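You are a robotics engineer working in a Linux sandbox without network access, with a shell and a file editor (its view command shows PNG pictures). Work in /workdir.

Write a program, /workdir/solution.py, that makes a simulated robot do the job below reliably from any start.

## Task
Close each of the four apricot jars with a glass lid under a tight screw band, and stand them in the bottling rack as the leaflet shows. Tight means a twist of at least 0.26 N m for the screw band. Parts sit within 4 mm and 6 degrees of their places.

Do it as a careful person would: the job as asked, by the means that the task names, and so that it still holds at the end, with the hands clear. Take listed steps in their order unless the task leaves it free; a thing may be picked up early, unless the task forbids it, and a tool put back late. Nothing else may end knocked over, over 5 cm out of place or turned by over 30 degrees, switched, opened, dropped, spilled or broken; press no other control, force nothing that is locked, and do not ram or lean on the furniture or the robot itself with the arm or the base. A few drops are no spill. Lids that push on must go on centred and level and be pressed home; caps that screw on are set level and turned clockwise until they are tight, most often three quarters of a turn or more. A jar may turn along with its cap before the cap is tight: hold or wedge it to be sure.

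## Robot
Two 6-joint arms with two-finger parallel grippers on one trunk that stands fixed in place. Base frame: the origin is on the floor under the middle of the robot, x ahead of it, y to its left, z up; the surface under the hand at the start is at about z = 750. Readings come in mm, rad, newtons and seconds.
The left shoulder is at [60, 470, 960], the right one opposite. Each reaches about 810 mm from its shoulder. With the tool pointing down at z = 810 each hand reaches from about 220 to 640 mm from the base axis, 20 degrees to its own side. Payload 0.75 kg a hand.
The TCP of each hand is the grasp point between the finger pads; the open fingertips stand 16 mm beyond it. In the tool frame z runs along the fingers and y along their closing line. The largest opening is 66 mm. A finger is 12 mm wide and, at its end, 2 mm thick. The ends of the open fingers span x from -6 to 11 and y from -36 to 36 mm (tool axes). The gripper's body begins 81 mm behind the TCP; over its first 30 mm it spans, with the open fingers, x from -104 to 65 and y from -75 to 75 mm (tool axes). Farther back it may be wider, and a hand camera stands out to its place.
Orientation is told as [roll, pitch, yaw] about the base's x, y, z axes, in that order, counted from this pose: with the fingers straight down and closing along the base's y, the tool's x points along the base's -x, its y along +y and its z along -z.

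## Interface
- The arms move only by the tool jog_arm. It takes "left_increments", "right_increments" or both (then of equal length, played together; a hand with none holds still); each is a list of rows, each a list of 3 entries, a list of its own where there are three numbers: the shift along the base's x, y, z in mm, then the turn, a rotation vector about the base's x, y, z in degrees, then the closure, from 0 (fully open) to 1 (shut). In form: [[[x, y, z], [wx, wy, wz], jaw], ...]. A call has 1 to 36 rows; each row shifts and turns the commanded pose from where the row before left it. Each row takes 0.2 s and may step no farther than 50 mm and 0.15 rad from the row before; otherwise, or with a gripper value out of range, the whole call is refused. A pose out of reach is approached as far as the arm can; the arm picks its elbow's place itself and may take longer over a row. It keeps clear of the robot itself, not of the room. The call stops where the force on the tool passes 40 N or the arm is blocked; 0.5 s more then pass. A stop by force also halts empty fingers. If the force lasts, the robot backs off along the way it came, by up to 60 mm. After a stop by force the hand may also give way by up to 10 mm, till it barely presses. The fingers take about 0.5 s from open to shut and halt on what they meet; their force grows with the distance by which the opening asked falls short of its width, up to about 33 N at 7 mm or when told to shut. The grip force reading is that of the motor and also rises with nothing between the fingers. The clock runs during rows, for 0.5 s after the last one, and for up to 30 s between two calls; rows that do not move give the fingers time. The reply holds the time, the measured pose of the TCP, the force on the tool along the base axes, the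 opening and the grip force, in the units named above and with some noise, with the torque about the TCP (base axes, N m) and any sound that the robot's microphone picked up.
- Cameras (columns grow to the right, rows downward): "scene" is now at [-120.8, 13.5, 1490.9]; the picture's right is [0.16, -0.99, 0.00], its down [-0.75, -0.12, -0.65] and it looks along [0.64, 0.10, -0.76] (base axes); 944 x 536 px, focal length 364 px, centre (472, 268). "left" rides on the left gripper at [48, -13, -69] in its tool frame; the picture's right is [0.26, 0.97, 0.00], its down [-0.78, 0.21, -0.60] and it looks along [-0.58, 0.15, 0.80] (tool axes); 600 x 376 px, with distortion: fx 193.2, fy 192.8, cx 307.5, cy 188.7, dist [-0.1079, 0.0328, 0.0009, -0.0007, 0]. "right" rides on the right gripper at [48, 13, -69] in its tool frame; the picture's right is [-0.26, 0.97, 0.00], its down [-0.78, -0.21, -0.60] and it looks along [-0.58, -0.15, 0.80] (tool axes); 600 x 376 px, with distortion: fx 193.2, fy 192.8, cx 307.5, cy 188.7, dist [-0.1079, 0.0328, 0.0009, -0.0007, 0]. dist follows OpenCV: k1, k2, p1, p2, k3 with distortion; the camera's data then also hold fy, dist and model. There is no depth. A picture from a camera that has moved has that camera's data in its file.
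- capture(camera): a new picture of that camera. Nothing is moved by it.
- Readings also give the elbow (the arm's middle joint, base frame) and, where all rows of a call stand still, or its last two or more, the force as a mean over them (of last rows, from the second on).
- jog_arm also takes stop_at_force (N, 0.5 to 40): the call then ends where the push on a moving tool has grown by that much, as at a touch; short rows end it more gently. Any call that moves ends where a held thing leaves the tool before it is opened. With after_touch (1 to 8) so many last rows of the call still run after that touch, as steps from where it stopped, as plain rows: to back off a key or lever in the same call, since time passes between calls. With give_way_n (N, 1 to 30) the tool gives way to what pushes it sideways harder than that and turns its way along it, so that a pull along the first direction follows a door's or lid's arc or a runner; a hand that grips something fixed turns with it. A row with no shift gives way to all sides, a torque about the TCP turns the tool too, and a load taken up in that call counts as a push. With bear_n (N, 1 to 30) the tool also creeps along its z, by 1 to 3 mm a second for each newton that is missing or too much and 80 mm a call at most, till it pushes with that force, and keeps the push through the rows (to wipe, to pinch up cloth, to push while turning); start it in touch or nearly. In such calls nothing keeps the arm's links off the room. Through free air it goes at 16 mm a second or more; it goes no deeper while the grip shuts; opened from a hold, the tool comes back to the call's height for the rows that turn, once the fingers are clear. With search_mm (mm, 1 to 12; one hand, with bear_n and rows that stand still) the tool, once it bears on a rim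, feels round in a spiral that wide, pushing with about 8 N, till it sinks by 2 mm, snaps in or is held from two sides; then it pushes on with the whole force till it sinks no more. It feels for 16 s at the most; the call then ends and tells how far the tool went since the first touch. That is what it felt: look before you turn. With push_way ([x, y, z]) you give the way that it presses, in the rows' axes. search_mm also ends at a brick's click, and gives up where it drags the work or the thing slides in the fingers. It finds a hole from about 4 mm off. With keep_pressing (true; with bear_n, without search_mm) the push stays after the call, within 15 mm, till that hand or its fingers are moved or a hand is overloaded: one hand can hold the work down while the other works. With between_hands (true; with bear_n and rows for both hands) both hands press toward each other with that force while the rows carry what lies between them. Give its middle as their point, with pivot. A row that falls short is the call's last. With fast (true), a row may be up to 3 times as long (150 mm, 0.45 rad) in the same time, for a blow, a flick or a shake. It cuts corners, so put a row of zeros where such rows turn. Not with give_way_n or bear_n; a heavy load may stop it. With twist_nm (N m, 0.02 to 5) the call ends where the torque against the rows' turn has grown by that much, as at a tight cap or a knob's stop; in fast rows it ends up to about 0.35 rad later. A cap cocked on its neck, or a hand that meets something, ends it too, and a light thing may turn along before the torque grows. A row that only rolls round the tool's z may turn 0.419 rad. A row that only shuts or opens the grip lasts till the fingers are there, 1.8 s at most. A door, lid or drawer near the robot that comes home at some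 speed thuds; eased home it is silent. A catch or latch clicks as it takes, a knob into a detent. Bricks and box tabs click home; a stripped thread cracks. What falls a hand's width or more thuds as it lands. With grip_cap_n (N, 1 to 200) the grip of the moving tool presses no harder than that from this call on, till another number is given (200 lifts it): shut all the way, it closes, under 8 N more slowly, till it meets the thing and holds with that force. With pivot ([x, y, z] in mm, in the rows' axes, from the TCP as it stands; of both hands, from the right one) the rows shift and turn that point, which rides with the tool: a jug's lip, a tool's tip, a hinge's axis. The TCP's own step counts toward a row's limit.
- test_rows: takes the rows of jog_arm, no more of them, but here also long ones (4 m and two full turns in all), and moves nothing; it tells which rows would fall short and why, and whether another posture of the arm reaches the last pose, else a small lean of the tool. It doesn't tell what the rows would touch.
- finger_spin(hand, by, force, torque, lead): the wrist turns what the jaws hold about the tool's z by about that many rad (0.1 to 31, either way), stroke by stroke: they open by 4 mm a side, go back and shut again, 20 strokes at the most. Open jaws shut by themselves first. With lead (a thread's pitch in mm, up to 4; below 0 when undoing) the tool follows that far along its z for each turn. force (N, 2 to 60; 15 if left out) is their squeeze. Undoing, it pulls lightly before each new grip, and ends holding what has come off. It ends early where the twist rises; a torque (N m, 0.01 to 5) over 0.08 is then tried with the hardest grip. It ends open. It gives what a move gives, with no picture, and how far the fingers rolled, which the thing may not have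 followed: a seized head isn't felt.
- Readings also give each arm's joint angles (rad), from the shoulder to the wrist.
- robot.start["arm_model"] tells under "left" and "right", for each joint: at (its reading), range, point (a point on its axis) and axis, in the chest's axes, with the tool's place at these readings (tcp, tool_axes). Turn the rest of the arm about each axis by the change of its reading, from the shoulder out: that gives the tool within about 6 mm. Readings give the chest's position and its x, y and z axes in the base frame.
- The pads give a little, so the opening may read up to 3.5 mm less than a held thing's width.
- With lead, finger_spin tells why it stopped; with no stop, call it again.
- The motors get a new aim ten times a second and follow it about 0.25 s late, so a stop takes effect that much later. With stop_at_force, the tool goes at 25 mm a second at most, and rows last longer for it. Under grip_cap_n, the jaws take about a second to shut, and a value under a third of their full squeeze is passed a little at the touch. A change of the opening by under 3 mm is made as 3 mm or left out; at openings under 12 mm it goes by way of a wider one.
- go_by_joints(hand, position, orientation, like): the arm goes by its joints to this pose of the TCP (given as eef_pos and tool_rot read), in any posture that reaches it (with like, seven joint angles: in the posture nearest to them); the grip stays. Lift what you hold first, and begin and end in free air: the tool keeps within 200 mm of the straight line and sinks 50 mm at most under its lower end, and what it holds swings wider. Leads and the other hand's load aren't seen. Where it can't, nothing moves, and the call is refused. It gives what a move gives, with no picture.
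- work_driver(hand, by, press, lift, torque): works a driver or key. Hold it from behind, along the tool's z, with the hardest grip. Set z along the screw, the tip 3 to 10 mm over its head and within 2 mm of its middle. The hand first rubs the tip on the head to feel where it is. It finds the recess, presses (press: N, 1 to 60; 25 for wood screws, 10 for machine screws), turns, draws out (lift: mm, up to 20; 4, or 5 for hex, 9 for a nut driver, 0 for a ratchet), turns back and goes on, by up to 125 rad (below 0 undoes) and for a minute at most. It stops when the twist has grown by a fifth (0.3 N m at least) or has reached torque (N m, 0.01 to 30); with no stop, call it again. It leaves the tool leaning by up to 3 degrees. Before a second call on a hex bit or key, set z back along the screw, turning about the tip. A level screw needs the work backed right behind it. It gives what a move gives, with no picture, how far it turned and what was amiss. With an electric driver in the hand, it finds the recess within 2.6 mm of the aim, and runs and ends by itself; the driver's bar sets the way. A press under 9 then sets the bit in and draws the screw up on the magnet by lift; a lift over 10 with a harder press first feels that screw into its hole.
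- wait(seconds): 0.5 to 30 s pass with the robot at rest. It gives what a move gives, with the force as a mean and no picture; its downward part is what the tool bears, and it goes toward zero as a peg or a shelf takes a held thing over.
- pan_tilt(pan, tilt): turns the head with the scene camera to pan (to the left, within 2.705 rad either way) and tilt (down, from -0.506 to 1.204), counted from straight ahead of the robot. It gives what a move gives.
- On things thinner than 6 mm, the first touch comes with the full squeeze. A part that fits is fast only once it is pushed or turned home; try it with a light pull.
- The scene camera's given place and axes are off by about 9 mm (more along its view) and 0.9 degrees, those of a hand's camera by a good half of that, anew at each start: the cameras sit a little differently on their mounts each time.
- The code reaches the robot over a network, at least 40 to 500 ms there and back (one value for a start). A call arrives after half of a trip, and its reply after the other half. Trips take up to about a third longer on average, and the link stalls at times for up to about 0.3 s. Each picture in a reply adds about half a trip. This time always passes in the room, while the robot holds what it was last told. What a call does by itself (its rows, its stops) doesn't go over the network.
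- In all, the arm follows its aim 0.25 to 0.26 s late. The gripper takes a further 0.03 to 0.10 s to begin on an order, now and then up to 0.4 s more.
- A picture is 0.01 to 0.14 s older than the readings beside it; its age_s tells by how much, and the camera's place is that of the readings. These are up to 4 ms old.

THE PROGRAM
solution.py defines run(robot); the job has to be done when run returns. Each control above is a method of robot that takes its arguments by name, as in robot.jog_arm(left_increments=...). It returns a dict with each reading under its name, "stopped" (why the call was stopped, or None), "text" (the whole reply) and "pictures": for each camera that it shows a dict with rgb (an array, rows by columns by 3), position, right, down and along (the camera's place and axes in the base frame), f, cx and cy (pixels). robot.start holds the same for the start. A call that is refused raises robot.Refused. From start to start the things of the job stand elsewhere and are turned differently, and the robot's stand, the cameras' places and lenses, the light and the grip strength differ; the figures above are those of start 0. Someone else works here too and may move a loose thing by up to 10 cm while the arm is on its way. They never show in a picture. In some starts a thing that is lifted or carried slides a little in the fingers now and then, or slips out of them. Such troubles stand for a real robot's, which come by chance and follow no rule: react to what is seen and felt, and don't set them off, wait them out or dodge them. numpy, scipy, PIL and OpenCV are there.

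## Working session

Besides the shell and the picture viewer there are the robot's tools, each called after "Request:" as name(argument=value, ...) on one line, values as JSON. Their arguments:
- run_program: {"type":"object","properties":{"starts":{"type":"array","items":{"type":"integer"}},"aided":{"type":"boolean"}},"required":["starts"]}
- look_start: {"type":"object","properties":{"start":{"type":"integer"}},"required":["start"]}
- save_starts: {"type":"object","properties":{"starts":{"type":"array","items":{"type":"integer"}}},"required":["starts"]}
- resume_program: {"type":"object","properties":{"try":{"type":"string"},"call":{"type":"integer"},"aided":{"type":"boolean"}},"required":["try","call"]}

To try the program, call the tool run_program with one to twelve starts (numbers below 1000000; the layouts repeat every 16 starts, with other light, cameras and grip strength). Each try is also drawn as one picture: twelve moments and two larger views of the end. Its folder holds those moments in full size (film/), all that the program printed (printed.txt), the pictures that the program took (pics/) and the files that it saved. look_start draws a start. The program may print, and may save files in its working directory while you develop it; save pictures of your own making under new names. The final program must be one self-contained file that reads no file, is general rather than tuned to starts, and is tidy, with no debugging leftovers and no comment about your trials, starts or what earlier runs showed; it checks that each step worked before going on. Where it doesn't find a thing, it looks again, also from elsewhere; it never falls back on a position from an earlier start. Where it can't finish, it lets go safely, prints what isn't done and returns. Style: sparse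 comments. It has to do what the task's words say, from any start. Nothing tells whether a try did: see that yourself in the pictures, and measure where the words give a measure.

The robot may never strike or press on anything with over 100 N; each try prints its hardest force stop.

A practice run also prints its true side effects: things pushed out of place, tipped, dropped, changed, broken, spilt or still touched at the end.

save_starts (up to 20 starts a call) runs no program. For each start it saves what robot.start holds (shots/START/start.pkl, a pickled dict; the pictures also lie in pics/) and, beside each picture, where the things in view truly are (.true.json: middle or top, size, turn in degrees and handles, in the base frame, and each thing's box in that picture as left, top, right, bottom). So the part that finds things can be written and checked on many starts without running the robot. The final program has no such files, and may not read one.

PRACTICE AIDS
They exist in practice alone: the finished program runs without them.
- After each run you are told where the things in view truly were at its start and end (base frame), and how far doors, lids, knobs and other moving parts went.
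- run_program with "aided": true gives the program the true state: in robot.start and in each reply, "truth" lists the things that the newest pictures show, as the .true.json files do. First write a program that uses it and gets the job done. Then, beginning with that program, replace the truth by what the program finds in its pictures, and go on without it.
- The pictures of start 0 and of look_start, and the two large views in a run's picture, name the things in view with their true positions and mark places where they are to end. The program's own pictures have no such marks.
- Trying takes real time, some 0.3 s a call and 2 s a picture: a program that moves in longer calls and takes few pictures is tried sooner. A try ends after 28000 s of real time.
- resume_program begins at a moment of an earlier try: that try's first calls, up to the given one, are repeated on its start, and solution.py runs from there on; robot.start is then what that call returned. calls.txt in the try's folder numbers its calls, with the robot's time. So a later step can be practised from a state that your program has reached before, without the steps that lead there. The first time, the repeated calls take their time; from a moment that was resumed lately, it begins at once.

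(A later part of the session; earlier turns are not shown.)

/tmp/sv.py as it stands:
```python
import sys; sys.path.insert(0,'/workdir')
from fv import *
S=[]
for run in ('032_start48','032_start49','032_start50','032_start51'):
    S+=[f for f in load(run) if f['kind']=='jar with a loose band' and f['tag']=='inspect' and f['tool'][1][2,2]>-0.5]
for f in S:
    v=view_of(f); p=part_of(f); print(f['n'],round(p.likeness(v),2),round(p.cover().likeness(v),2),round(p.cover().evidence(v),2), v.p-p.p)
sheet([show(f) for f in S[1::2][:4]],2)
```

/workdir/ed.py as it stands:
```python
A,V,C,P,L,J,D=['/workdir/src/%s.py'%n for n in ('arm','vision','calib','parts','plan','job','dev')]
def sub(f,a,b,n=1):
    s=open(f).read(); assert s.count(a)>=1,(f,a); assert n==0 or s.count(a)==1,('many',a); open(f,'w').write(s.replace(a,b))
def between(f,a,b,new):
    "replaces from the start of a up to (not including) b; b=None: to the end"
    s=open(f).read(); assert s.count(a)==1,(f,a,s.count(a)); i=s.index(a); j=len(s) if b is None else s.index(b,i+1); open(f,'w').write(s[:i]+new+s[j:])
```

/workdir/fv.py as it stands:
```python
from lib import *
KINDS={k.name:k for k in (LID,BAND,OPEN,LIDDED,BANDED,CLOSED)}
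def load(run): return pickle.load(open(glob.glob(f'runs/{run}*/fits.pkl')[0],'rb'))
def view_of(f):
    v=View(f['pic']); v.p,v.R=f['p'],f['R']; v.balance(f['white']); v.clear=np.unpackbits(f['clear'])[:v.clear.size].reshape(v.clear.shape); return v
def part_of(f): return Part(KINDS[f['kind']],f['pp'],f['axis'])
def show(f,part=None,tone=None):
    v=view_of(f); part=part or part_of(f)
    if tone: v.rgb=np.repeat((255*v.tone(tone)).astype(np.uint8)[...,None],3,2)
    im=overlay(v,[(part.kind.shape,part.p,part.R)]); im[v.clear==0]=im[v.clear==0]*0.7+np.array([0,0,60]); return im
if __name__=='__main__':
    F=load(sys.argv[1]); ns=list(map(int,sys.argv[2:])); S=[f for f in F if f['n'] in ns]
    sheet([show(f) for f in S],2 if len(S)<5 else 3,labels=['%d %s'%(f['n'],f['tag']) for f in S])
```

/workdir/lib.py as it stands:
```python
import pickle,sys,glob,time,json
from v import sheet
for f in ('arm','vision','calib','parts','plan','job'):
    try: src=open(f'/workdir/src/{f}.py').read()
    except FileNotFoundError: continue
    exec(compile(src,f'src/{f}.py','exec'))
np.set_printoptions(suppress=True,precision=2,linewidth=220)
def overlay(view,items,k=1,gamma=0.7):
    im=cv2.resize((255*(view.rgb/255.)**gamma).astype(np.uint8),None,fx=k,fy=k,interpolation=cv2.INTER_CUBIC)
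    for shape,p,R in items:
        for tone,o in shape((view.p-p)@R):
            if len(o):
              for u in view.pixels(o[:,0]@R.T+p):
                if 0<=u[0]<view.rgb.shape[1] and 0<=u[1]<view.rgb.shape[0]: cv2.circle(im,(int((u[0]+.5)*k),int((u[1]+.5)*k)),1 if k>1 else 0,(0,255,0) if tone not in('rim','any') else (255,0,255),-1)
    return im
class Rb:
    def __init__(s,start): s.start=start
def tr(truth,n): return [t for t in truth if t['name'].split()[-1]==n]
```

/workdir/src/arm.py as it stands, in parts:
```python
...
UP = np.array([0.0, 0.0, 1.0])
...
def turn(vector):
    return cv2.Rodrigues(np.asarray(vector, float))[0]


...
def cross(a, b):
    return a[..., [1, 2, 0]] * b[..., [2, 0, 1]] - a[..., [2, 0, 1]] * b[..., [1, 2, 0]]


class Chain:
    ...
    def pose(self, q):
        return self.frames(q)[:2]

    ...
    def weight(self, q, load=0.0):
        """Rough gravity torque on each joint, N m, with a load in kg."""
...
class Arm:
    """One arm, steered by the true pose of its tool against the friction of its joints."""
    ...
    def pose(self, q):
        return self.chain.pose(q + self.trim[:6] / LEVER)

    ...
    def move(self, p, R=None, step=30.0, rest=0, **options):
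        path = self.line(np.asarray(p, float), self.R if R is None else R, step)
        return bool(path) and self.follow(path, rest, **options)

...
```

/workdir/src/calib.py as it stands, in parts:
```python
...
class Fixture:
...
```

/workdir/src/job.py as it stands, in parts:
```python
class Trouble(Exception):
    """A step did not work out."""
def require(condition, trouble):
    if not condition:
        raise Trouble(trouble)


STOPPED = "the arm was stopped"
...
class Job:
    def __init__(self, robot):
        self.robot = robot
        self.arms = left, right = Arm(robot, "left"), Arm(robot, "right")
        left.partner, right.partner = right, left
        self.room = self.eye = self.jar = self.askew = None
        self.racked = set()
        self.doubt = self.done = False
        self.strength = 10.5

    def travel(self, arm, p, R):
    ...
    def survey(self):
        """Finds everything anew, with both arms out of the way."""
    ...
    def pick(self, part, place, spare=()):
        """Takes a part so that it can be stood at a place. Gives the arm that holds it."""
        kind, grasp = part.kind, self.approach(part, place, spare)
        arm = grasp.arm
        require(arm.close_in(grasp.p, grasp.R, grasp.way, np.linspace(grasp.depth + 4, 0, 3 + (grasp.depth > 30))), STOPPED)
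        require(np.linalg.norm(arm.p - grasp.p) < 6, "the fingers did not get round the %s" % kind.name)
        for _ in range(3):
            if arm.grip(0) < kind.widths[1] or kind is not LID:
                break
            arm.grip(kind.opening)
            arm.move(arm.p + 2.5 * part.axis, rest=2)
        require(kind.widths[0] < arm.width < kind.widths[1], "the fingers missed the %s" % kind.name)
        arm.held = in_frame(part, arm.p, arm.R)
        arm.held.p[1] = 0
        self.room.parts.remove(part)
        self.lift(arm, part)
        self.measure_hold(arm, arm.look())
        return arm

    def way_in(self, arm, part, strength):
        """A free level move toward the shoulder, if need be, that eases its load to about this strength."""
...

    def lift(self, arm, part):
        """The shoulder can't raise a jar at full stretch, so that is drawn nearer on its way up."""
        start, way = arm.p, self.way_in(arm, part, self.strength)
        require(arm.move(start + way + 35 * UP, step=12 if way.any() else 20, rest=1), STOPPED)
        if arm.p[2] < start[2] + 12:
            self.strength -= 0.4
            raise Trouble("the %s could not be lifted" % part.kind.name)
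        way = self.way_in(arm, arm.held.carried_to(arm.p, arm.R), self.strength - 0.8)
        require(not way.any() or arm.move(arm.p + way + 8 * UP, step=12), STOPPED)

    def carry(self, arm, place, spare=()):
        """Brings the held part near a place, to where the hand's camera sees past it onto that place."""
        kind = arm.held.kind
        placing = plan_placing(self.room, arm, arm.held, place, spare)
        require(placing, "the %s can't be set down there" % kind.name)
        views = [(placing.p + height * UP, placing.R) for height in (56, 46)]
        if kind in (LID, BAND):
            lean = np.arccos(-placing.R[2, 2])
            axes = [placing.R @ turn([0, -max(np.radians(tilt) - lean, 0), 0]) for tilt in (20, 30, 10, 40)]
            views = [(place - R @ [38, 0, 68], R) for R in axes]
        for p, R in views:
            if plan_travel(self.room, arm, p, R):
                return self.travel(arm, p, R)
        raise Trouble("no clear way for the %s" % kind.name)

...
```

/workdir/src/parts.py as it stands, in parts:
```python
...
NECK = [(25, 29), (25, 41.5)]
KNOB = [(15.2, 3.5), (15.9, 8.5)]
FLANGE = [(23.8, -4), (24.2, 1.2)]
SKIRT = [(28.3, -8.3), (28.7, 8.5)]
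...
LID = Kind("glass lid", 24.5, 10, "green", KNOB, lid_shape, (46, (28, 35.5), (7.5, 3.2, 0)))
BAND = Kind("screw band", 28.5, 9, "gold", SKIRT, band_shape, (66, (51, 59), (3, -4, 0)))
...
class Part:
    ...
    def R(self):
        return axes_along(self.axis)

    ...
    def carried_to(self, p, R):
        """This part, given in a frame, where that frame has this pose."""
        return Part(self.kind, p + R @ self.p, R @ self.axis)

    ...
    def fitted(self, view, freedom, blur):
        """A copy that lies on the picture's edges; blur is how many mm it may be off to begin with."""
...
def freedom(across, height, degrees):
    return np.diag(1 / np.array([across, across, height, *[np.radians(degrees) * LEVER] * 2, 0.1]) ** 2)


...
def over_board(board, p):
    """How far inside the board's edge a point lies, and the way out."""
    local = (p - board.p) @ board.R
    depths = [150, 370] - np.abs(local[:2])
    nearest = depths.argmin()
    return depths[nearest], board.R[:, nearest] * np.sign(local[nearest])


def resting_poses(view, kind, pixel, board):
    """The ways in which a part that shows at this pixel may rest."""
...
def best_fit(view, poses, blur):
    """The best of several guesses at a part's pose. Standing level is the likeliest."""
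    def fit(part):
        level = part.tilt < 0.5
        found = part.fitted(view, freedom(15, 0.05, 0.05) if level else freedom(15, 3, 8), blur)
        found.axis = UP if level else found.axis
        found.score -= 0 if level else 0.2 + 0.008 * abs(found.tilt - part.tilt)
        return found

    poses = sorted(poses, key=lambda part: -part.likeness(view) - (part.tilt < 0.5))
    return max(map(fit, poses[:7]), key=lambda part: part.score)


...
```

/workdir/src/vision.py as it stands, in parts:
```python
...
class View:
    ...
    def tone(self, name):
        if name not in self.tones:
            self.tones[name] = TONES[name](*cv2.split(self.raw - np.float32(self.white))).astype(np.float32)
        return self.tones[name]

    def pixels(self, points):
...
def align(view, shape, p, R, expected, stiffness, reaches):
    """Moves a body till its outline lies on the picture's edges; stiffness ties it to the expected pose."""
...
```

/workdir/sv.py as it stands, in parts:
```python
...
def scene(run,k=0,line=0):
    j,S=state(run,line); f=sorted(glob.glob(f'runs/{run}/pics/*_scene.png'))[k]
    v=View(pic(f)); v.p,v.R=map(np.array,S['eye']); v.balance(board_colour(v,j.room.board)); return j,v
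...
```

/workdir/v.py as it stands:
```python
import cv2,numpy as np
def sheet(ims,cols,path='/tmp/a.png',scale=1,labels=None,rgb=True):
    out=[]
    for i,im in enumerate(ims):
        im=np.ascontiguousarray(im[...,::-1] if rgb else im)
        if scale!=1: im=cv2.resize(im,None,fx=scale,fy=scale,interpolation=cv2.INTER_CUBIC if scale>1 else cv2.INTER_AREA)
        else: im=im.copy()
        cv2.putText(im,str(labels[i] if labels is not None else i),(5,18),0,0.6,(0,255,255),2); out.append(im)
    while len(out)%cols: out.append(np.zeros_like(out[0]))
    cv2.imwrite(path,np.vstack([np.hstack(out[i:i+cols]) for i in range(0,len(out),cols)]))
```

```bash
cd /workdir && cat > t.py <<'EOF'
from lib import *
for d in sorted(glob.glob('runs/04[89]*')):
    M=pickle.load(open(d+'/moves.pkl','rb')); st=pickle.load(open(f'shots/{int(d.split("start")[1])%16}/start.pkl','rb'))
    for side in ('left','right'):
        arm=Arm(Rb(st),side); L=[m for m in M if m['side']==side]; out=[]
        for a,b in zip(L,L[1:]):
            if b['load']>0 and a['load']==0:
                w0,w1=(abs(arm.chain.weight(m['q'])[1]) for m in (a,b))
                if w0>10.0: out.append('#%d w%.2f>%.2f dz%.0f dr%.0f e%.0f'%(b['n'],w0,w1,arm.chain.pose(b['q'])[0][2]-arm.chain.pose(a['q'])[0][2],np.linalg.norm((arm.chain.pose(b['q'])[0]-arm.chain.pose(a['q'])[0])[:2]),1000*(b['aim']-b['q'])[1]))
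        if out: print(d[5:],side[0],' | '.join(out))
EOF
python3 t.py
```

```text
048_start48 r #90 w10.96>10.49 dz32 dr23 e-64
048_start49 l #712 w10.39>10.35 dz30 dr0 e-67
048_start49 r #89 w11.37>10.54 dz32 dr43 e-65
048_start50 l #91 w10.98>10.50 dz31 dr24 e-68
048_start50 r #618 w10.50>10.47 dz33 dr0 e-65
048_start51 l #433 w10.35>10.29 dz31 dr1 e-60
048_start51 r #255 w10.02>9.98 dz32 dr1 e-64 | #600 w10.83>10.47 dz32 dr17 e-64
048_start53 l #205 w10.55>10.47 dz30 dr3 e-70
049_start68 r #582 w11.02>10.57 dz1 dr30 e-113
049_start69 l #655 w10.57>10.46 dz29 dr5 e-68
049_start70 l #272 w10.35>10.29 dz33 dr1 e-57
049_start70 r #433 w10.31>10.28 dz31 dr1 e-68 | #604 w10.30>10.27 dz31 dr1 e-67
049_start71 r #90 w10.86>10.47 dz31 dr19 e-62 | #257 w10.18>10.12 dz32 dr1 e-60
049_start73 l #89 w11.16>10.50 dz33 dr32 e-62 | #606 w10.15>10.10 dz34 dr0 e-61
049_start74 l #94 w11.09>10.50 dz32 dr37 e-64
049_start74 r #644 w10.03>9.98 dz31 dr1 e-65
049_start75 l #442 w10.05>10.02 dz32 dr0 e-68
049_start75 r #617 w10.89>10.48 dz31 dr20 e-64
049_start76 r #90 w10.94>10.50 dz31 dr22 e-67
049_start78 l #442 w10.17>10.07 dz33 dr3 e-64
049_start78 r #90 w11.18>10.59 dz1 dr37 e-114 | #617 w10.47>10.04 dz32 dr20 e-56
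049_start79 l #258 w10.11>10.07 dz33 dr0 e-64
049_start79 r #428 w10.13>10.09 dz32 dr1 e-64 | #606 w10.18>10.12 dz31 dr2 e-61
```

```bash
cd /workdir && for r in 71 78; do grep -a -B9 -A22 "missed the glass" runs/049_start$r/log.txt | grep -av "TROUBLE in inspect\|review" | cut -c1-170; done; grep -a -h "pick glass lid" runs/04[89]*/log.txt | grep -av "T0 y" | cut -c1-120
```

```text
 924 #655   inspect r glass lid [ 474.3 -451.1  760. ] T0 s1.28 lid err [-2.7 -7.5 -8. ] T30 y170 change 9.3
 926 #658   inspect r glass lid [ 475.7 -449.2  760. ] T0 s1.26 lid err [-1.3 -5.6 -8. ] T30 y170 change 2.4
 928 #660   inspect r glass lid [ 475.7 -446.2  765.4] T20 s1.23 lid err [-1.4 -2.6 -2.6] T30 y170 change 16.6
 932 #664   inspect r glass lid [ 475.1 -446.7  763. ] T20 s1.39 lid err [-1.9 -3.1 -5. ] T30 y170 change 3.2
 934 #666   inspect r glass lid [ 474.8 -448.1  762.2] T17 s1.32 lid err [-2.3 -4.5 -5.8] T30 y170 change 3.3
 938 #669   closed in r miss [ 1.5 -1.5  1.1] lag [ 0.5 -0.4 -1.4] lean 4
 939 #670   grip r 41.2 [ 476.8 -451.4  784.4]
 944 #673   grip r 46.5 [ 477.2 -451.4  787.7]
 948 #676   grip r 46.5 [ 478.2 -452.1  790.4]
 951 #678 !! TROUBLE in pick the fingers missed the glass lid
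 951 #678 hands off
 958 #684 survey J(547,-107)0.0 J(547,-17)0.0 J(457,-107)0.0 j(320,-1)0.9 b(610,-272)1.5 l(482,-455)1.4<BAD e13 T28> DOUBT racked ['0.55/0.64', '0.92/0.75', '0.92/0.73']
 961 #689   inspect l open jar [320.4  -1.4 792. ] T0 s1.01 jar err [-0.4 -0.1 -0. ] T0 y-3 change 0.3
 966 #692 survey J(547,-107)0.0 J(547,-17)0.0 J(457,-107)0.0 j(320,-1)1.0 b(610,-272)1.5 l(483,-455)1.3<BAD e13 T28>  racked ['0.54/0.64', '0.91/0.75', '0.91/0.74']
 966 #692 pick glass lid [ 483.1 -455.1  760. ] T0 s1.27 lid err [  4.1 -10.5  -7. ] T28 y171
 973 #697   inspect r glass lid [ 476.9 -451.5  760. ] T0 s1.33 lid err [-2.2 -6.8 -7. ] T28 y171 change 7.2
 975 #699   inspect r glass lid [ 477.3 -449.1  763.1] T14 s1.28 lid err [-1.7 -4.5 -3.9] T28 y171 change 11.1
 978 #703   inspect r glass lid [ 477.  -449.4  761.9] T16 s1.39 lid err [-2.1 -4.7 -5.1] T28 y171 change 2.4
 981 #705   inspect r glass lid [ 477.  -449.3  763.2] T14 s1.28 lid err [-2.1 -4.7 -3.8] T28 y171 change 2.3
 985 #708   closed in r miss [ 0.7 -0.6  1.8] lag [-1.2 -0.3 -1.9] lean 8
 986 #709   grip r 40.6 [ 478.4 -450.6  786.1]
 990 #712   grip r 31.9 [ 479.7 -451.2  789.5]
 992 #714   hold r w31.9 [ 5.8  0.2 23.4] [-21.3   0. ] glass lid [ 478.5 -448.6  801. ] T14 s1.33 lid err [-1.5 -2.9 -1. ] T26 y172
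 999 #719   hold r w31.9 [ 6.   0.1 23.4] [-21.3   0. ] glass lid [327.   10.7 891.1] T0 s1.46 lid err [1.2 1.1 1.1] T12 y-39
 999 #719   inspect r open jar [321.5  -1.  792. ] T0 s1.18 jar err [0.7 0.4 0. ] T0 y-3 change 1.2
1005 #723   lowered r -1 miss [-0.2  0.   2.4] lag [ 0.2  0.4 -1.4] lean 22
1008 #726   cover r off [ 0.2  1.4 45.2] glass lid [321.7   0.5 837.2] T5 s1.42 lid err [ 0.9  0.8 -0.8] T0 y-39 | jar err [0.7 0.4 0. ] T0 y-3
1011 #729 survey J(547,-107)0.0 J(547,-17)0.0 J(457,-107)0.0 J(321,0)1.2 b(610,-273)1.5  racked ['0.56/0.64', '0.89/0.75', '0.91/0.74']
 918 #631   inspect r open jar [322.1   0.5 792. ] T0 s0.90 jar err [ 1.1 -0.7  0. ] T0 y-169 change 2.1
 922 #634 survey J(599,-61)0.0 J(600,28)0.0 J(509,-60)0.0 j(322,0)0.9 b(634,313)1.4 l(561,358)0.8<BAD e10 T37>  racked ['0.50/0.49', '1.03/0.75', '0.91/0.71']
 922 #634 pick glass lid [561.5 358.  760. ] T0 s0.83 lid err [ 4.5 -3.5 -9. ] T37 y-55
 927 #638   inspect l glass lid [558.3 363.2 760. ] T0 s1.32 lid err [ 1.2  1.7 -9. ] T37 y-55 change 6.1
 930 #640   inspect l glass lid [558.4 363.  760. ] T0 s1.22 lid err [ 1.3  1.5 -9. ] T37 y-55 change 0.3
 934 #643   closed in l miss [-0.3  0.1  0.4] lag [-0.6  1.  -0.7] lean 0
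 936 #644   grip l 38.5 [558.2 362.6 779.7]
 940 #647   grip l 39.2 [559.1 363.2 781.9]
 944 #650   grip l 40.0 [559.7 362.8 784.1]
 946 #652 !! TROUBLE in pick the fingers missed the glass lid
 946 #652 hands off
 953 #658 survey J(599,-61)0.0 J(600,28)0.0 J(509,-60)0.0 j(322,0)0.9 b(634,313)1.5 l(553,361,T30)1.2 DOUBT racked ['0.49/0.50', '0.99/0.74', '0.91/0.70']
 957 #663   inspect l open jar [321.9   0.3 792. ] T0 s0.90 jar err [ 1.  -0.8  0. ] T0 y-169 change 0.2
 961 #666 survey J(599,-61)0.0 J(600,28)0.0 J(509,-60)0.0 j(321,0)0.9 b(634,313)1.4 l(553,361,T29)1.2  racked ['0.50/0.49', '1.00/0.75', '0.92/0.70']
 961 #666 pick glass lid [553.4 362.  771.1] T30 s1.24 lid err [-5.7 -3.5  4.1] T27 y-60
 966 #670   inspect l glass lid [558.  364.3 766. ] T24 s1.42 lid err [-1.1 -1.1 -1. ] T27 y-60 change 10.8
 969 #673   inspect l glass lid [558.  364.8 766.6] T23 s1.46 lid err [-1.1 -0.7 -0.4] T27 y-60 change 1.5
 971 #675   inspect l glass lid [557.9 364.7 766.9] T18 s1.33 lid err [-1.2 -0.7 -0.1] T27 y-60 change 2.8
 975 #678   closed in l miss [ 0.6 -0.   0.2] lag [ 0.5 -1.1  0.1] lean 15
 977 #679   grip l 30.3 [555.2 368.3 789.6]
 978 #681   hold l w30.3 [-5.3  0.  23.9] [-19.1  -2.5] glass lid [563.4 372.3 800.1] T18 s1.29 lid err [-0.7 -0.1  0.1] T23 y-76
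 981 #684   hold l w30.3 [-5.4  0.1 23.8] [-19.1  -2.5] glass lid [338.4 -19.5 893.5] T0 s1.37 lid err [ 0.6 -0.4  1.5] T4 y166
 981 #684   inspect l open jar [321.5   0.7 792. ] T0 s0.89 jar err [ 0.6 -0.5  0. ] T0 y-169 change 0.5
 988 #688   lowered l -1 miss [ 0.6 -0.8  3.4] lag [-0.8 -0.5 -2.3] lean 20
 991 #691   cover l off [ 0.4 -0.5 45. ] glass lid [321.9   0.2 837. ] T3 s1.65 lid err [-0.   0.1 -1. ] T0 y165 | jar err [0.6 0.5 0. ] T0 y-169
 995 #694 survey J(599,-61)0.0 J(600,28)0.0 J(509,-60)0.0 J(321,0)0.9 b(634,313)1.5  racked ['0.50/0.49', '0.99/0.74', '0.91/0.70']
 995 #694 pick screw band [634.5 313.5 771. ] T0 s1.49 band err [ 2.  -0.1 -0. ] T0 y-90
1000 #698   inspect l screw band [632.5 312.6 771. ] T0 s1.52 band err [ 0.  -1.1 -0. ] T0 y-90 change 2.2
 917 #650 pick glass lid [ 482.9 -454.6  760. ] T0 s1.28 lid err [  5.9 -11.   -8. ] T30 y170
 966 #692 pick glass lid [ 483.1 -455.1  760. ] T0 s1.27 lid err [  4.1 -10.5  -7. ] T28 y171
 923 #660 pick glass lid [409.3 464.1 771.1] T41 s0.98 lid err [-6.2 -5.2  3.1] T33 y36
 906 #634 pick glass lid [493.5 466.7 771.1] T47 s1.03 lid err [-3.3 -3.5  1.1] T40 y-2
 922 #634 pick glass lid [561.5 358.  760. ] T0 s0.83 lid err [ 4.5 -3.5 -9. ] T37 y-55
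 961 #666 pick glass lid [553.4 362.  771.1] T30 s1.24 lid err [-5.7 -3.5  4.1] T27 y-60
 952 #623 pick glass lid [ 404.8 -329.   771.1] T41 s0.97 lid err [-4.9  1.6  2.1] T38 y105
```

```bash
cd /workdir && cat > tl.py <<'EOF'
from fv import *
def tilted(runs=('049_start71','049_start78','049_start74','049_start75','049_start79','049_start70','049_start72','049_start76'),kind='glass lid'):
    out=[]
    for r in runs:
        S=eval(open(f'runs/{r}/states.txt').readlines()[-1]); B=np.array(S['B'])
        for f in load(r):
            if f['tag']=='inspect' and f['kind']==kind:
                b=Fixture(board_shape,*f['board']); l=[t for t in f['truth'] if t['name'].endswith(kind.split()[-1])]
                Pp=[b.p+b.R@(np.array(t['centre'])-B) for t in l]; i=np.argmin([np.linalg.norm(x-f['pp']) for x in Pp])
                if l[i]['tilt']>8:
                    d,o=over_board(b,Pp[i]); out.append((r[-2:]+'#%d'%f['n'],f,b,Part(KINDS[kind],Pp[i],turn(cross(UP,o)*np.radians(l[i]['tilt']))@UP)))
    return out
def zoom(v,part,k=5,half=32,draw=True,tone=None):
    rgb=v.rgb
    if tone: v.rgb=np.repeat((255*np.clip(v.tone(tone),0,1)).astype(np.uint8)[...,None],3,2)
    im=overlay(v,[(part.kind.shape,part.p,part.R)]*draw,k,0.8); v.rgb=rgb; c=(v.pixels(part.p)*k).astype(int)
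    im=cv2.copyMakeBorder(im,600,600,600,600,0); return im[c[1]+600-half*k:c[1]+600+half*k,c[0]+600-half*k:c[0]+600+half*k]
if __name__=='__main__':
    T=tilted(); print([(n,round(t.tilt),round(over_board(b,t.p)[0]),round(part_of(f).tilt)) for n,f,b,t in T])
    S=T[::len(T)//6][:6]; ims=[]
    for mode in range(3):
        for n,f,b,t in S:
            v=view_of(f); g=t.fitted(v,freedom(5,0.05,0.05),3)
            ims.append(zoom(v,g,3,50,False) if mode==0 else zoom(v,g,3,50) if mode==1 else zoom(v,part_of(f),3,50))
    sheet(ims,6,labels=[s[0] for s in S]*3)
EOF
python3 tl.py
```

```text
[('71#655', 30, -10, 0), ('71#658', 30, -10, 0), ('71#660', 30, -10, 20), ('71#664', 30, -10, 20), ('71#666', 30, -10, 17), ('71#697', 28, -11, 0), ('71#699', 28, -11, 14), ('71#703', 28, -11, 16), ('71#705', 28, -11, 14), ('78#638', 37, -7, 0), ('78#640', 37, -7, 0), ('78#670', 27, -11, 24), ('78#673', 27, -11, 23), ('78#675', 27, -11, 18), ('74#664', 33, -8, 27), ('74#667', 33, -8, 26), ('74#669', 33, -8, 21), ('74#673', 33, -8, 23), ('74#675', 33, -8, 21), ('75#638', 40, -6, 38), ('75#641', 40, -6, 33), ('75#643', 40, -6, 32), ('79#627', 38, -7, 28), ('79#630', 38, -7, 27), ('79#632', 38, -7, 30)]
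```

View /tmp/a.png

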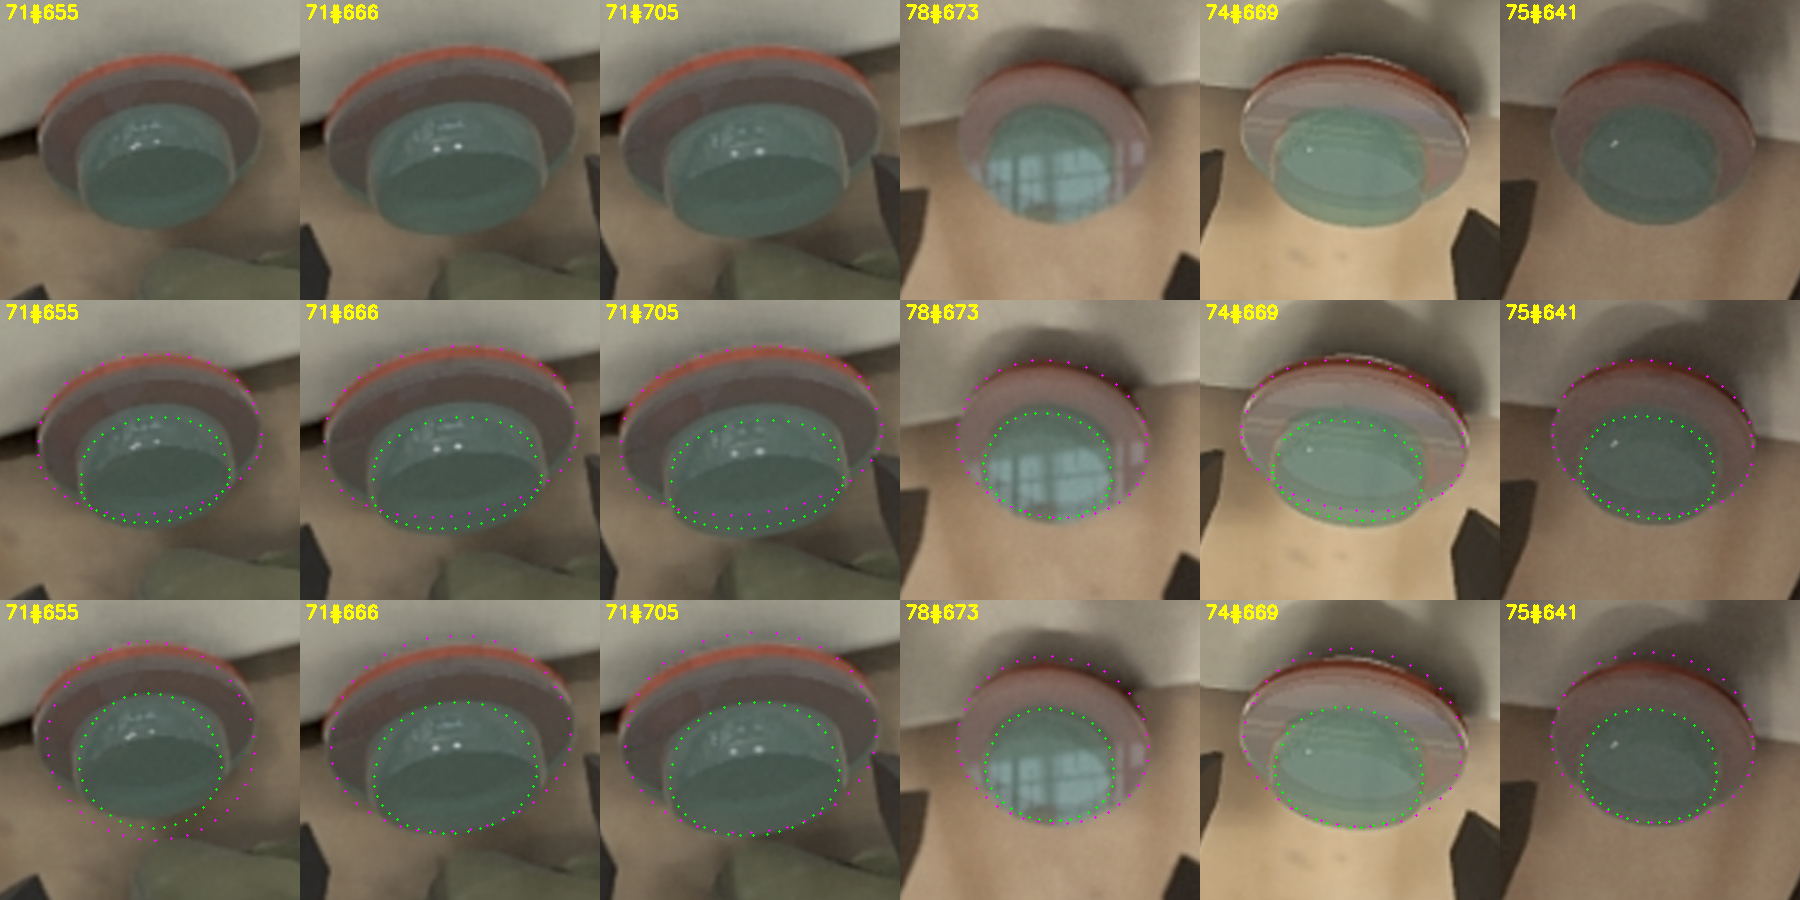

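```bash
cd /workdir && cat > t.py <<'EOF'
from tl import *
import lib
T=[(view_of(f),t) for n,f,b,t in tilted()]; Lv=[]
for d in sorted(glob.glob('runs/049*')):
    for f in load(d[5:]):
        if f['tag']=='inspect' and f['kind']=='glass lid':
            l=[t for t in f['truth'] if t['name'].endswith('lid')]
            if f['axis'][2]>.999 and all(t['tilt']<3 for t in l): Lv.append((view_of(f),part_of(f)))
print(len(T),len(Lv)); Lv=Lv[::2]
pickle.dump([[(dict(v.__dict__),t.p,t.axis) for v,t in S] for S in (T,Lv)],open('/tmp/lids.pkl','wb'))
def setm(x): KNOB[:]=[(x[0],x[1]),(x[2],x[3])]; FLANGE[:]=[(x[4],x[5]),(x[6],x[7])]
def hits(S):
    tot=0
    for v,t in S:
        p,R,h,seen,_=align(v,lid_shape,t.p,t.R,(t.p,t.R),freedom(5,0.5,0.05),(3,2.2)); tot+=h/(seen+8)
    return tot/len(S)
def merit(x): setm(x); return hits(T)+hits(Lv)
x=np.array([15.2,3.5,15.9,8.5,23.8,-4,24.2,1.2]); print(merit(x),hits(T),hits(Lv)); x[1]=1; x[3]=10; best=merit(x); print(best)
for step in (1,0.5,0.25):
  for _ in range(2):
    for i in range(8):
        for s in (1,-1):
            while True:
                y=x.copy(); y[i]+=s*step*(1 if i%2 else .5); m=merit(y)
                if m>best+1e-3: best,x=m,y
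                else: break
    setm(x); print(step,x,best,hits(T),hits(Lv),flush=True)
EOF
time python3 t.py
```

```text
25 46
1.1599050585524582 0.45789242884705117 0.702012629705407
1.3219776688390144
1 [14.7  1.  15.4 10.  23.8 -4.  24.2  2.2] 1.3691326750693231 0.6816272173989227 0.6875054576704003
1 [14.7  1.  15.4 10.  23.8 -4.  23.7  2.2] 1.3878206976538832 0.680010090817275 0.707810606836608
0.5 [14.95  1.   15.4  10.   23.8  -4.   23.7   2.2 ] 1.3932117366609431 0.691876042927564 0.7013356937333791
0.5 [14.95  1.   15.4  10.   23.8  -4.   23.7   2.2 ] 1.3932117366609431 0.691876042927564 0.7013356937333791
0.25 [14.82  0.75 15.4  10.   23.8  -4.   23.7   2.2 ] 1.3976412993224347 0.694339111673503 0.7033021876489317
0.25 [14.82  0.75 15.4  10.   23.8  -4.   23.7   2.2 ] 1.3976412993224347 0.694339111673503 0.7033021876489317
real	0m19.316s
user	0m18.346s
sys	0m0.898s
```

```bash
cd /workdir && cat > t.py <<'EOF'
from tl import *
def setm(x): KNOB[:]=[(x[0],x[1]),(x[2],x[3])]; FLANGE[:]=[(x[4],x[5]),(x[6],x[7])]
T=tilted(); C=[];H=[];I=[]
def truth(f,word,S):
    b=Fixture(board_shape,*f['board']); l=[t for t in f['truth'] if t['name'].endswith(word)]
    if not l: return None
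    Pp=[b.p+b.R@(np.array(t['centre'])-np.array(S['B'])) for t in l]; i=np.argmin([np.linalg.norm(x-f['pp']) for x in Pp]); return Pp[i],l[i]['tilt']
for d in sorted(glob.glob('runs/049*')):
    S=eval(open(d+'/states.txt').readlines()[-1])
    for f in load(d[5:]):
        t=f['kind']=='glass lid' and truth(f,'lid',S)
        if t and np.linalg.norm(t[0]-f['pp'])<10: {'cover':C,'hold':H,'inspect':I}[f['tag']].append((f,view_of(f),*t))
pc=lambda a: np.percentile(a,[0,5,50,95,100],axis=0).T.round(2).tolist()
for x in ([15.2,3.5,15.9,8.5,23.8,-4,24.2,1.2],[14.9,1,15.4,10,23.8,-4,23.7,2.2]):
    setm(x); R=[]
    for n,f,b,t in T:
        v=view_of(f); g=best_fit(v,[best_fit(v,resting_poses(v,LID,v.pixels(t.p+5*t.axis),b),8)],2); R.append((g.tilt-t.tilt,np.linalg.norm(g.p-t.p),g.score))
    print('tilted',pc(R))
    R=[]
    for f,v,p,tilt in C:
        g=max((Part(LID,f['pp']).fitted(v,freedom(5,3,6),b) for b in (3,8)),key=lambda g:g.score); R.append((g.tilt-tilt,np.hypot(*(g.p-p)[:2]),g.p[2]-p[2],g.score))
    print('cover',len(R),pc(R))
    R=[]
    for f,v,p,tilt in I:
        if tilt<2: g=best_fit(v,[part_of(f)],3); R.append((np.hypot(*(g.p-p)[:2]),g.score))
    print('level',len(R),pc(R))
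    R=[]
    for f,v,p,tilt in H:
        g=part_of(f).fitted(v,freedom(3,3,8),3); R.append((g.tilt-tilt,np.hypot(*(g.p-p)[:2]),g.p[2]-p[2],g.score))
    print('held',len(R),pc(R))
EOF
time python3 t.py
```

```text
tilted [[-37.0, -24.46, -10.35, -4.28, -3.73], [0.37, 1.12, 4.88, 7.52, 9.24], [1.21, 1.23, 1.36, 1.45, 1.47]]
cover 44 [[1.07, 1.24, 2.75, 5.48, 11.12], [0.15, 0.25, 1.06, 2.31, 3.3], [-3.56, -3.44, -2.04, -0.23, 1.88], [1.42, 1.42, 1.69, 1.74, 1.77]]
level 81 [[0.31, 0.65, 1.36, 2.24, 8.29], [1.11, 1.27, 1.63, 1.73, 1.75]]
held 89 [[-13.78, -9.23, 1.75, 10.37, 11.78], [0.21, 0.33, 1.21, 2.86, 3.92], [-4.11, -2.8, -0.63, 2.49, 3.92], [0.93, 1.34, 1.52, 1.6, 1.62]]
tilted [[-3.2, -2.13, -0.59, 1.6, 2.07], [1.18, 1.49, 2.78, 3.97, 4.32], [1.32, 1.35, 1.42, 1.51, 1.52]]
cover 44 [[0.11, 0.68, 2.3, 5.89, 6.06], [0.16, 0.25, 0.99, 2.11, 2.56], [-3.54, -3.15, -1.02, 0.78, 1.28], [1.35, 1.46, 1.63, 1.69, 1.71]]
level 81 [[0.11, 0.46, 1.32, 2.52, 8.21], [1.17, 1.38, 1.57, 1.68, 1.69]]
held 89 [[-8.48, -4.13, 0.68, 4.15, 9.46], [0.08, 0.37, 1.28, 2.98, 4.13], [-2.76, -1.67, 0.44, 2.7, 4.02], [0.97, 1.4, 1.51, 1.62, 1.64]]
real	0m14.182s
user	0m12.069s
sys	0m2.158s
```

```bash
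cd /workdir && cat > e.py <<'EOF'
from ed import *
sub(P,"KNOB = [(15.2, 3.5), (15.9, 8.5)]","KNOB = [(14.9, 1), (15.4, 10)]")
sub(P,"FLANGE = [(23.8, -4), (24.2, 1.2)]","FLANGE = [(23.8, -4), (23.7, 2.2)]")
EOF
python3 e.py
cat > t.py <<'EOF'
from tl import *
T=tilted(kind='screw band'); C=[];H=[];I=[]
def truth(f,word,S):
    b=Fixture(board_shape,*f['board']); l=[t for t in f['truth'] if t['name'].endswith(word)]
    if not l: return None
    Pp=[b.p+b.R@(np.array(t['centre'])-np.array(S['B'])) for t in l]; i=np.argmin([np.linalg.norm(x-f['pp']) for x in Pp]); return Pp[i],l[i]['tilt']
for d in sorted(glob.glob('runs/049*')):
    S=eval(open(d+'/states.txt').readlines()[-1])
    for f in load(d[5:]):
        t=f['kind']=='screw band' and truth(f,'band',S)
        if t and np.linalg.norm(t[0]-f['pp'])<10: {'cover':C,'hold':H,'inspect':I}[f['tag']].append((f,view_of(f),*t))
pc=lambda a: np.percentile(a,[0,5,50,95,100],axis=0).T.round(2).tolist()
if 1:
    R=[]
    for n,f,b,t in T:
        v=view_of(f); g=best_fit(v,[best_fit(v,resting_poses(v,BAND,v.pixels(t.p+5*t.axis),b),8)],2); R.append((g.tilt-t.tilt,np.linalg.norm(g.p-t.p),g.score))
    print('tilted',len(R),pc(R))
    R=[]
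    for f,v,p,tilt in C:
        g=max((Part(BAND,f['pp']).fitted(v,freedom(5,3,6),b) for b in (3,8)),key=lambda g:g.score); R.append((g.tilt-tilt,np.hypot(*(g.p-p)[:2]),g.p[2]-p[2],g.score))
    print('cover',len(R),pc(R))
    R=[]
    for f,v,p,tilt in I:
        if tilt<2: g=best_fit(v,[part_of(f)],3); R.append((np.hypot(*(g.p-p)[:2]),g.score))
    print('level',len(R),pc(R))
    R=[]
    for f,v,p,tilt in H:
        g=part_of(f).fitted(v,freedom(3,3,8),3); R.append((g.tilt-tilt,np.hypot(*(g.p-p)[:2]),g.p[2]-p[2],g.score))
    print('held',len(R),pc(R))
EOF
time python3 t.py; cat tsv.py | head -30; cat tst.py | head -30
```

```text
tilted 2 [[1.33, 1.35, 1.59, 1.82, 1.85], [2.13, 2.16, 2.41, 2.66, 2.69], [1.45, 1.45, 1.47, 1.48, 1.48]]
cover 209 [[0.09, 0.51, 3.5, 11.51, 14.13], [0.12, 0.4, 1.52, 3.09, 6.86], [-3.46, -1.9, -0.13, 5.8, 7.18], [0.77, 0.83, 1.53, 1.68, 1.72]]
level 82 [[0.05, 0.4, 1.11, 2.42, 2.8], [1.44, 1.5, 1.58, 1.67, 1.71]]
held 84 [[-0.44, -0.19, 1.2, 2.77, 3.73], [0.11, 0.45, 1.16, 2.5, 3.07], [-2.25, -1.18, 0.14, 1.62, 1.89], [1.34, 1.36, 1.46, 1.6, 1.65]]
from lib import *
for s in map(int,sys.argv[1:]):
    d=pickle.load(open(f'shots/{s}/start.pkl','rb')); T=json.load(open(f'shots/{s}/pics/000_scene.true.json')); T=T['things'] if isinstance(T,dict) else T
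    j=Job(Rb(d)); v=View(d['pictures']['scene']); board,_=find_board(v); rack,_=find_rack(v,board)
    j.room=Room(board,rack); j.room.span=table_span(v,board); j.park=lambda a:0; j.scene_view=lambda: v; j.survey()
    B=np.array(tr(T,'board')[0]['centre'])+[0,0,6.]; out=''
    for p in j.room.parts:
        l=tr(T,p.kind.name.split()[-1]); E=[np.linalg.norm(board.p+board.R@(t['centre']-B)-p.p) for t in l]
        if not l: out+=' ?'+p.kind.name; continue
        t=l[np.argmin(E)]
        if min(E)>8 or abs(t['tilt']-p.tilt)>10 or t['tilt']>50: out+=' [%s e%.0f T%.0f/%d s%.2f]'%(p.kind.name,min(E),p.tilt,t['tilt'],p.score)
    print(s,len(j.room.parts),'of',sum(len(tr(T,n)) for n in('jar','lid','band')),out)
from fv import *
import collections
res=collections.defaultdict(list)
for run in ['048_start48','048_start50','048_start52','048_start53','048_start51']:
    for f in load(run):
        if f['tag']=='cover' or (f['tag']=='inspect' and 'jar' in f['kind']):
            v=view_of(f); v.clear[:]=v.clear
            if f['width']<40 or (f['width']<60 and f['tag']=='inspect'): continue
            p=f['pp'].copy()
            if f['tag']=='cover': p[2]=792 if p[2]<846 else 808
            if f['axis'][2]<.9 and f['tag']=='inspect': p=np.array([321,-1,792.]); 
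            sc=[best_fit(v,[best_fit(v,[Part(k,p)],7)],2).score for k in STAGES[:3]]
            el=np.degrees(np.arcsin(unit(v.p-p-46*UP)[2]))
            res[(f['kind'] if f['axis'][2]>.9 else 'open jar(review)', 'low' if el<35 else 'high')].append(sc)
for k,s in sorted(res.items()):
    s=np.array(s); print(k,len(s),'min',s.min(0).round(2),'med',np.median(s,0).round(2),'max',s.max(0).round(2))
real	0m13.815s
user	0m10.725s
sys	0m3.217s
```

```bash
cd /workdir && cat > e.py <<'EOF'
from ed import *
between(J,"    def lift(self","    def carry",'''    def lift(self, arm):
        """The shoulder can't raise a jar at full stretch, so that is drawn nearer on its way up."""
        start = arm.p[2]
        for strength, height in ((10.3, 35), (9.7, 43), (9.3, 43)):
            way = self.way_in(arm, arm.held.carried_to(arm.p, arm.R), strength)
            if way.any() or arm.p[2] < start + 12:
                require(arm.move([*(arm.p + way)[:2], start + height], step=12 if way.any() else 20, rest=1), STOPPED)
            if strength < 10 and arm.p[2] > start + 12:
                return
        raise Trouble("the %s could not be lifted" % arm.held.kind.name)

''')
sub(J,"self.lift(arm, part)","self.lift(arm)")
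sub(J,"        self.strength = 10.5\n","")
sub(P,"""    return max(map(fit, poses[:7]), key=lambda part: part.score)
""","""    found = [max(map(fit, poses[:7]), key=lambda part: part.score)]
    if found[0].tilt > 55:
        found.append(fit(Part(found[0].kind, found[0].p - 10 * found[0].axis, found[0].axis * [-1, -1, 1])))
    return max(found, key=lambda part: part.score)
""")
EOF
python3 e.py; ls shots; time python3 tsv.py $(seq 0 15)
```

```text
0
1
10
11
12
13
14
15
16
17
18
19
2
20
21
22
23
24
25
26
27
28
29
3
30
31
32
33
34
35
4
5
6
7
8
9
0 12 of 12  [glass lid e16 T0/0 s0.77]
1 11 of 12  [open jar e73 T0/0 s1.15] [open jar e60 T0/0 s1.12] [screw band e77 T0/0 s1.36] [screw band e78 T0/0 s1.38] [screw band e81 T0/0 s1.49] [glass lid e71 T0/0 s1.60] [glass lid e69 T0/0 s1.52] [glass lid e77 T0/0 s1.52] [glass lid e91 T0/0 s1.24] [open jar e70 T0/0 s0.87] [screw band e85 T0/0 s0.83]
2 12 of 12 
3 9 of 12  [screw band e231 T0/0 s1.02] [open jar e442 T0/0 s0.90] [open jar e47 T75/0 s0.64] [screw band e272 T0/0 s0.83] [screw band e290 T0/0 s0.97] [screw band e326 T0/0 s1.09] [glass lid e317 T0/0 s0.61] [glass lid e420 T0/0 s0.80] [glass lid e110 T0/0 s0.92]
4 11 of 12  [open jar e14 T0/73 s1.02]
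5 12 of 12  [screw band e299 T0/0 s0.90] [screw band e334 T0/0 s0.87]
6 12 of 12 
7 11 of 12  [open jar e13 T0/0 s0.80] [screw band e14 T0/0 s0.66]
8 12 of 12 
9 10 of 12  [glass lid e224 T0/0 s0.60]
10 11 of 12  [open jar e251 T0/0 s1.17] [screw band e267 T0/0 s1.01] [glass lid e326 T0/0 s1.41] [open jar e288 T73/0 s0.78] [open jar e97 T74/0 s0.68] [screw band e209 T0/0 s0.92] [screw band e151 T0/0 s0.85] [screw band e207 T0/0 s0.90] [glass lid e277 T0/0 s0.67] [glass lid e178 T0/0 s0.64] [glass lid e256 T0/0 s0.69]
11 8 of 12  [open jar e180 T0/0 s1.14] [open jar e262 T0/0 s1.33] [screw band e169 T0/0 s1.62] [screw band e276 T0/0 s0.91] [screw band e228 T0/0 s0.89] [screw band e330 T0/0 s0.83] [glass lid e136 T0/0 s0.68] [glass lid e152 T0/0 s0.61]
12 11 of 12 
13 12 of 12  [open jar e4 T86/90 s0.94] [screw band e8 T0/0 s0.65] [glass lid e214 T0/0 s0.62]
14 12 of 12 
15 10 of 12  [open jar e25 T0/0 s0.64]
real	0m28.757s
user	0m28.656s
sys	0m0.232s
```

```bash
cd /workdir && cat sv.py rs.py rv.py
```

```text
from rs import *
def pic(path):
    d=json.load(open(path[:-4]+'.json')); d['rgb']=cv2.imread(path)[...,::-1].copy(); return d
def scene(run,k=0,line=0):
    j,S=state(run,line); f=sorted(glob.glob(f'runs/{run}/pics/*_scene.png'))[k]
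    v=View(pic(f)); v.p,v.R=map(np.array,S['eye']); v.balance(board_colour(v,j.room.board)); return j,v
if __name__=='__main__':
    j,v=scene('047_start48',1)
    px=v.pixels(np.array([437.,-219,804])); ims=[]
    P=resting_poses(v,OPEN,px,j.room.board)
    for p in P:
        f=best_fit(v,[p],8); print('%.2f'%p.likeness(v),f.p,'T%.0f'%f.tilt,'%.2f like %.2f'%(f.score,f.likeness(v)))
        x,y=(px*5).astype(int); ims.append(overlay(v,[(OPEN.shape,f.p,f.R)],5)[y-150:y+150,x-150:x+150])
    sheet(ims[:8],4)
from fv import *
def state(run,line,start=None):
    S=eval(open(f'runs/{run}/states.txt').readlines()[line]); A=np.array
    st=pickle.load(open(f'shots/{int(run.split("start")[1])%16}/start.pkl','rb'))
    j=Job(Rb(st))
    for i,a in enumerate(j.arms): a.trim=A(S['trim'][i]); p=a.chain.shoulder+[250,120*a.sign,40]; setpose(a,p,a.facing(p))
    j.room=Room(*[Fixture(s,x[0],A(x[1])) for s,x in zip((board_shape,rack_shape),S['fx'])]); j.racked=set(S['racked']); j.room.parts=j.in_rack()
    return j,S
def setpose(a,p,R,w=66): a.q=a.posture(p,R); a.p,a.R=a.pose(a.q); a.width=w
from sv import *
def pic_of(run,n):
    caps=[int(l.split()[0]) for l in open(f'runs/{run}/calls.txt') if 'capture' in l]; P=sorted([p for p in glob.glob(f'runs/{run}/pics/*.png') if '/000_' not in p],key=lambda p:int(p.split('/')[-1].split('_')[0]))
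    assert len(caps)==len(P),(len(caps),len(P)); return P[caps.index(n)]
def hand_view(run,n,side):
    "the view of a hand's picture taken at call n, with that run's trims"
    lines=[eval(l) for l in open(f'runs/{run}/states.txt')]; k=max([i for i,s in enumerate(lines) if s['n']<=n]); j,S=state(run,k)
    i=int(side=='right'); arm=j.arms[i]; arm.mount=tuple(map(np.array,S['mount'][i])); arm.white=np.array(S['white'][i])
    m=[m for m in pickle.load(open(f'runs/{run}/moves.pkl','rb')) if m['side']==side and m['n']<=n][-1]; arm.q=m['q']; arm.width=m['w']
    f=pic_of(run,n); v=arm.view_of(pic(f)); arm.q=v.q; arm.p,arm.R=arm.pose(v.q)
    return j,arm,v
```

```bash
cd /workdir && cat > tsv2.py <<'EOF'
from rv import *
for d in sorted(glob.glob(sys.argv[1])):
    run=d[5:]; j,v=scene(run,2); S=eval(open(d+'/states.txt').readline()); j.room.span=S['span']
    T=json.load(open(f'shots/{int(run.split("start")[1])%16}/pics/000_scene.true.json')); T=T['things'] if isinstance(T,dict) else T
    j.park=lambda a:0; j.scene_view=lambda: v; j.survey(); board=j.room.board
    B=np.array(tr(T,'board')[0]['centre'])+[0,0,6.]; out=''
    for p in j.room.parts:
        l=tr(T,p.kind.name.split()[-1]); E=[np.linalg.norm(board.p+board.R@(t['centre']-B)-p.p) for t in l]
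        t=l[np.argmin(E)]
        if min(E)>8 or abs(t['tilt']-p.tilt)>10 or t['tilt']>10 or p.score<1: out+=' [%s e%.0f T%.0f/%d s%.2f]'%(p.kind.name.split()[-1],min(E),p.tilt,t['tilt'],p.score)
    print(run,len(j.room.parts),out)
EOF
python3 tsv2.py 'runs/04[89]*'
```

```text
048_start48 12  [band e3 T23/19 s1.48]
048_start49 12  [jar e5 T0/0 s0.95]
048_start50 12  [band e1 T20/18 s1.48]
048_start51 12 
048_start52 12  [jar e6 T67/73 s1.11]
048_start53 12 
049_start68 12  [jar e14 T0/73 s1.01]
049_start69 12 
049_start70 12  [band e3 T25/20 s1.37]
049_start71 12  [lid e17 T0/30 s1.21] [band e9 T0/0 s0.86]
049_start72 12  [band e1 T28/24 s1.33]
049_start73 12 
049_start74 11  [lid e6 T49/33 s0.95]
049_start75 12  [lid e2 T38/40 s0.64]
049_start76 12  [band e2 T22/19 s1.52]
049_start77 12  [jar e3 T84/90 s0.91]
049_start78 12  [jar e1 T0/0 s0.96] [lid e11 T0/37 s0.83]
049_start79 12  [lid e4 T32/38 s0.81]
```

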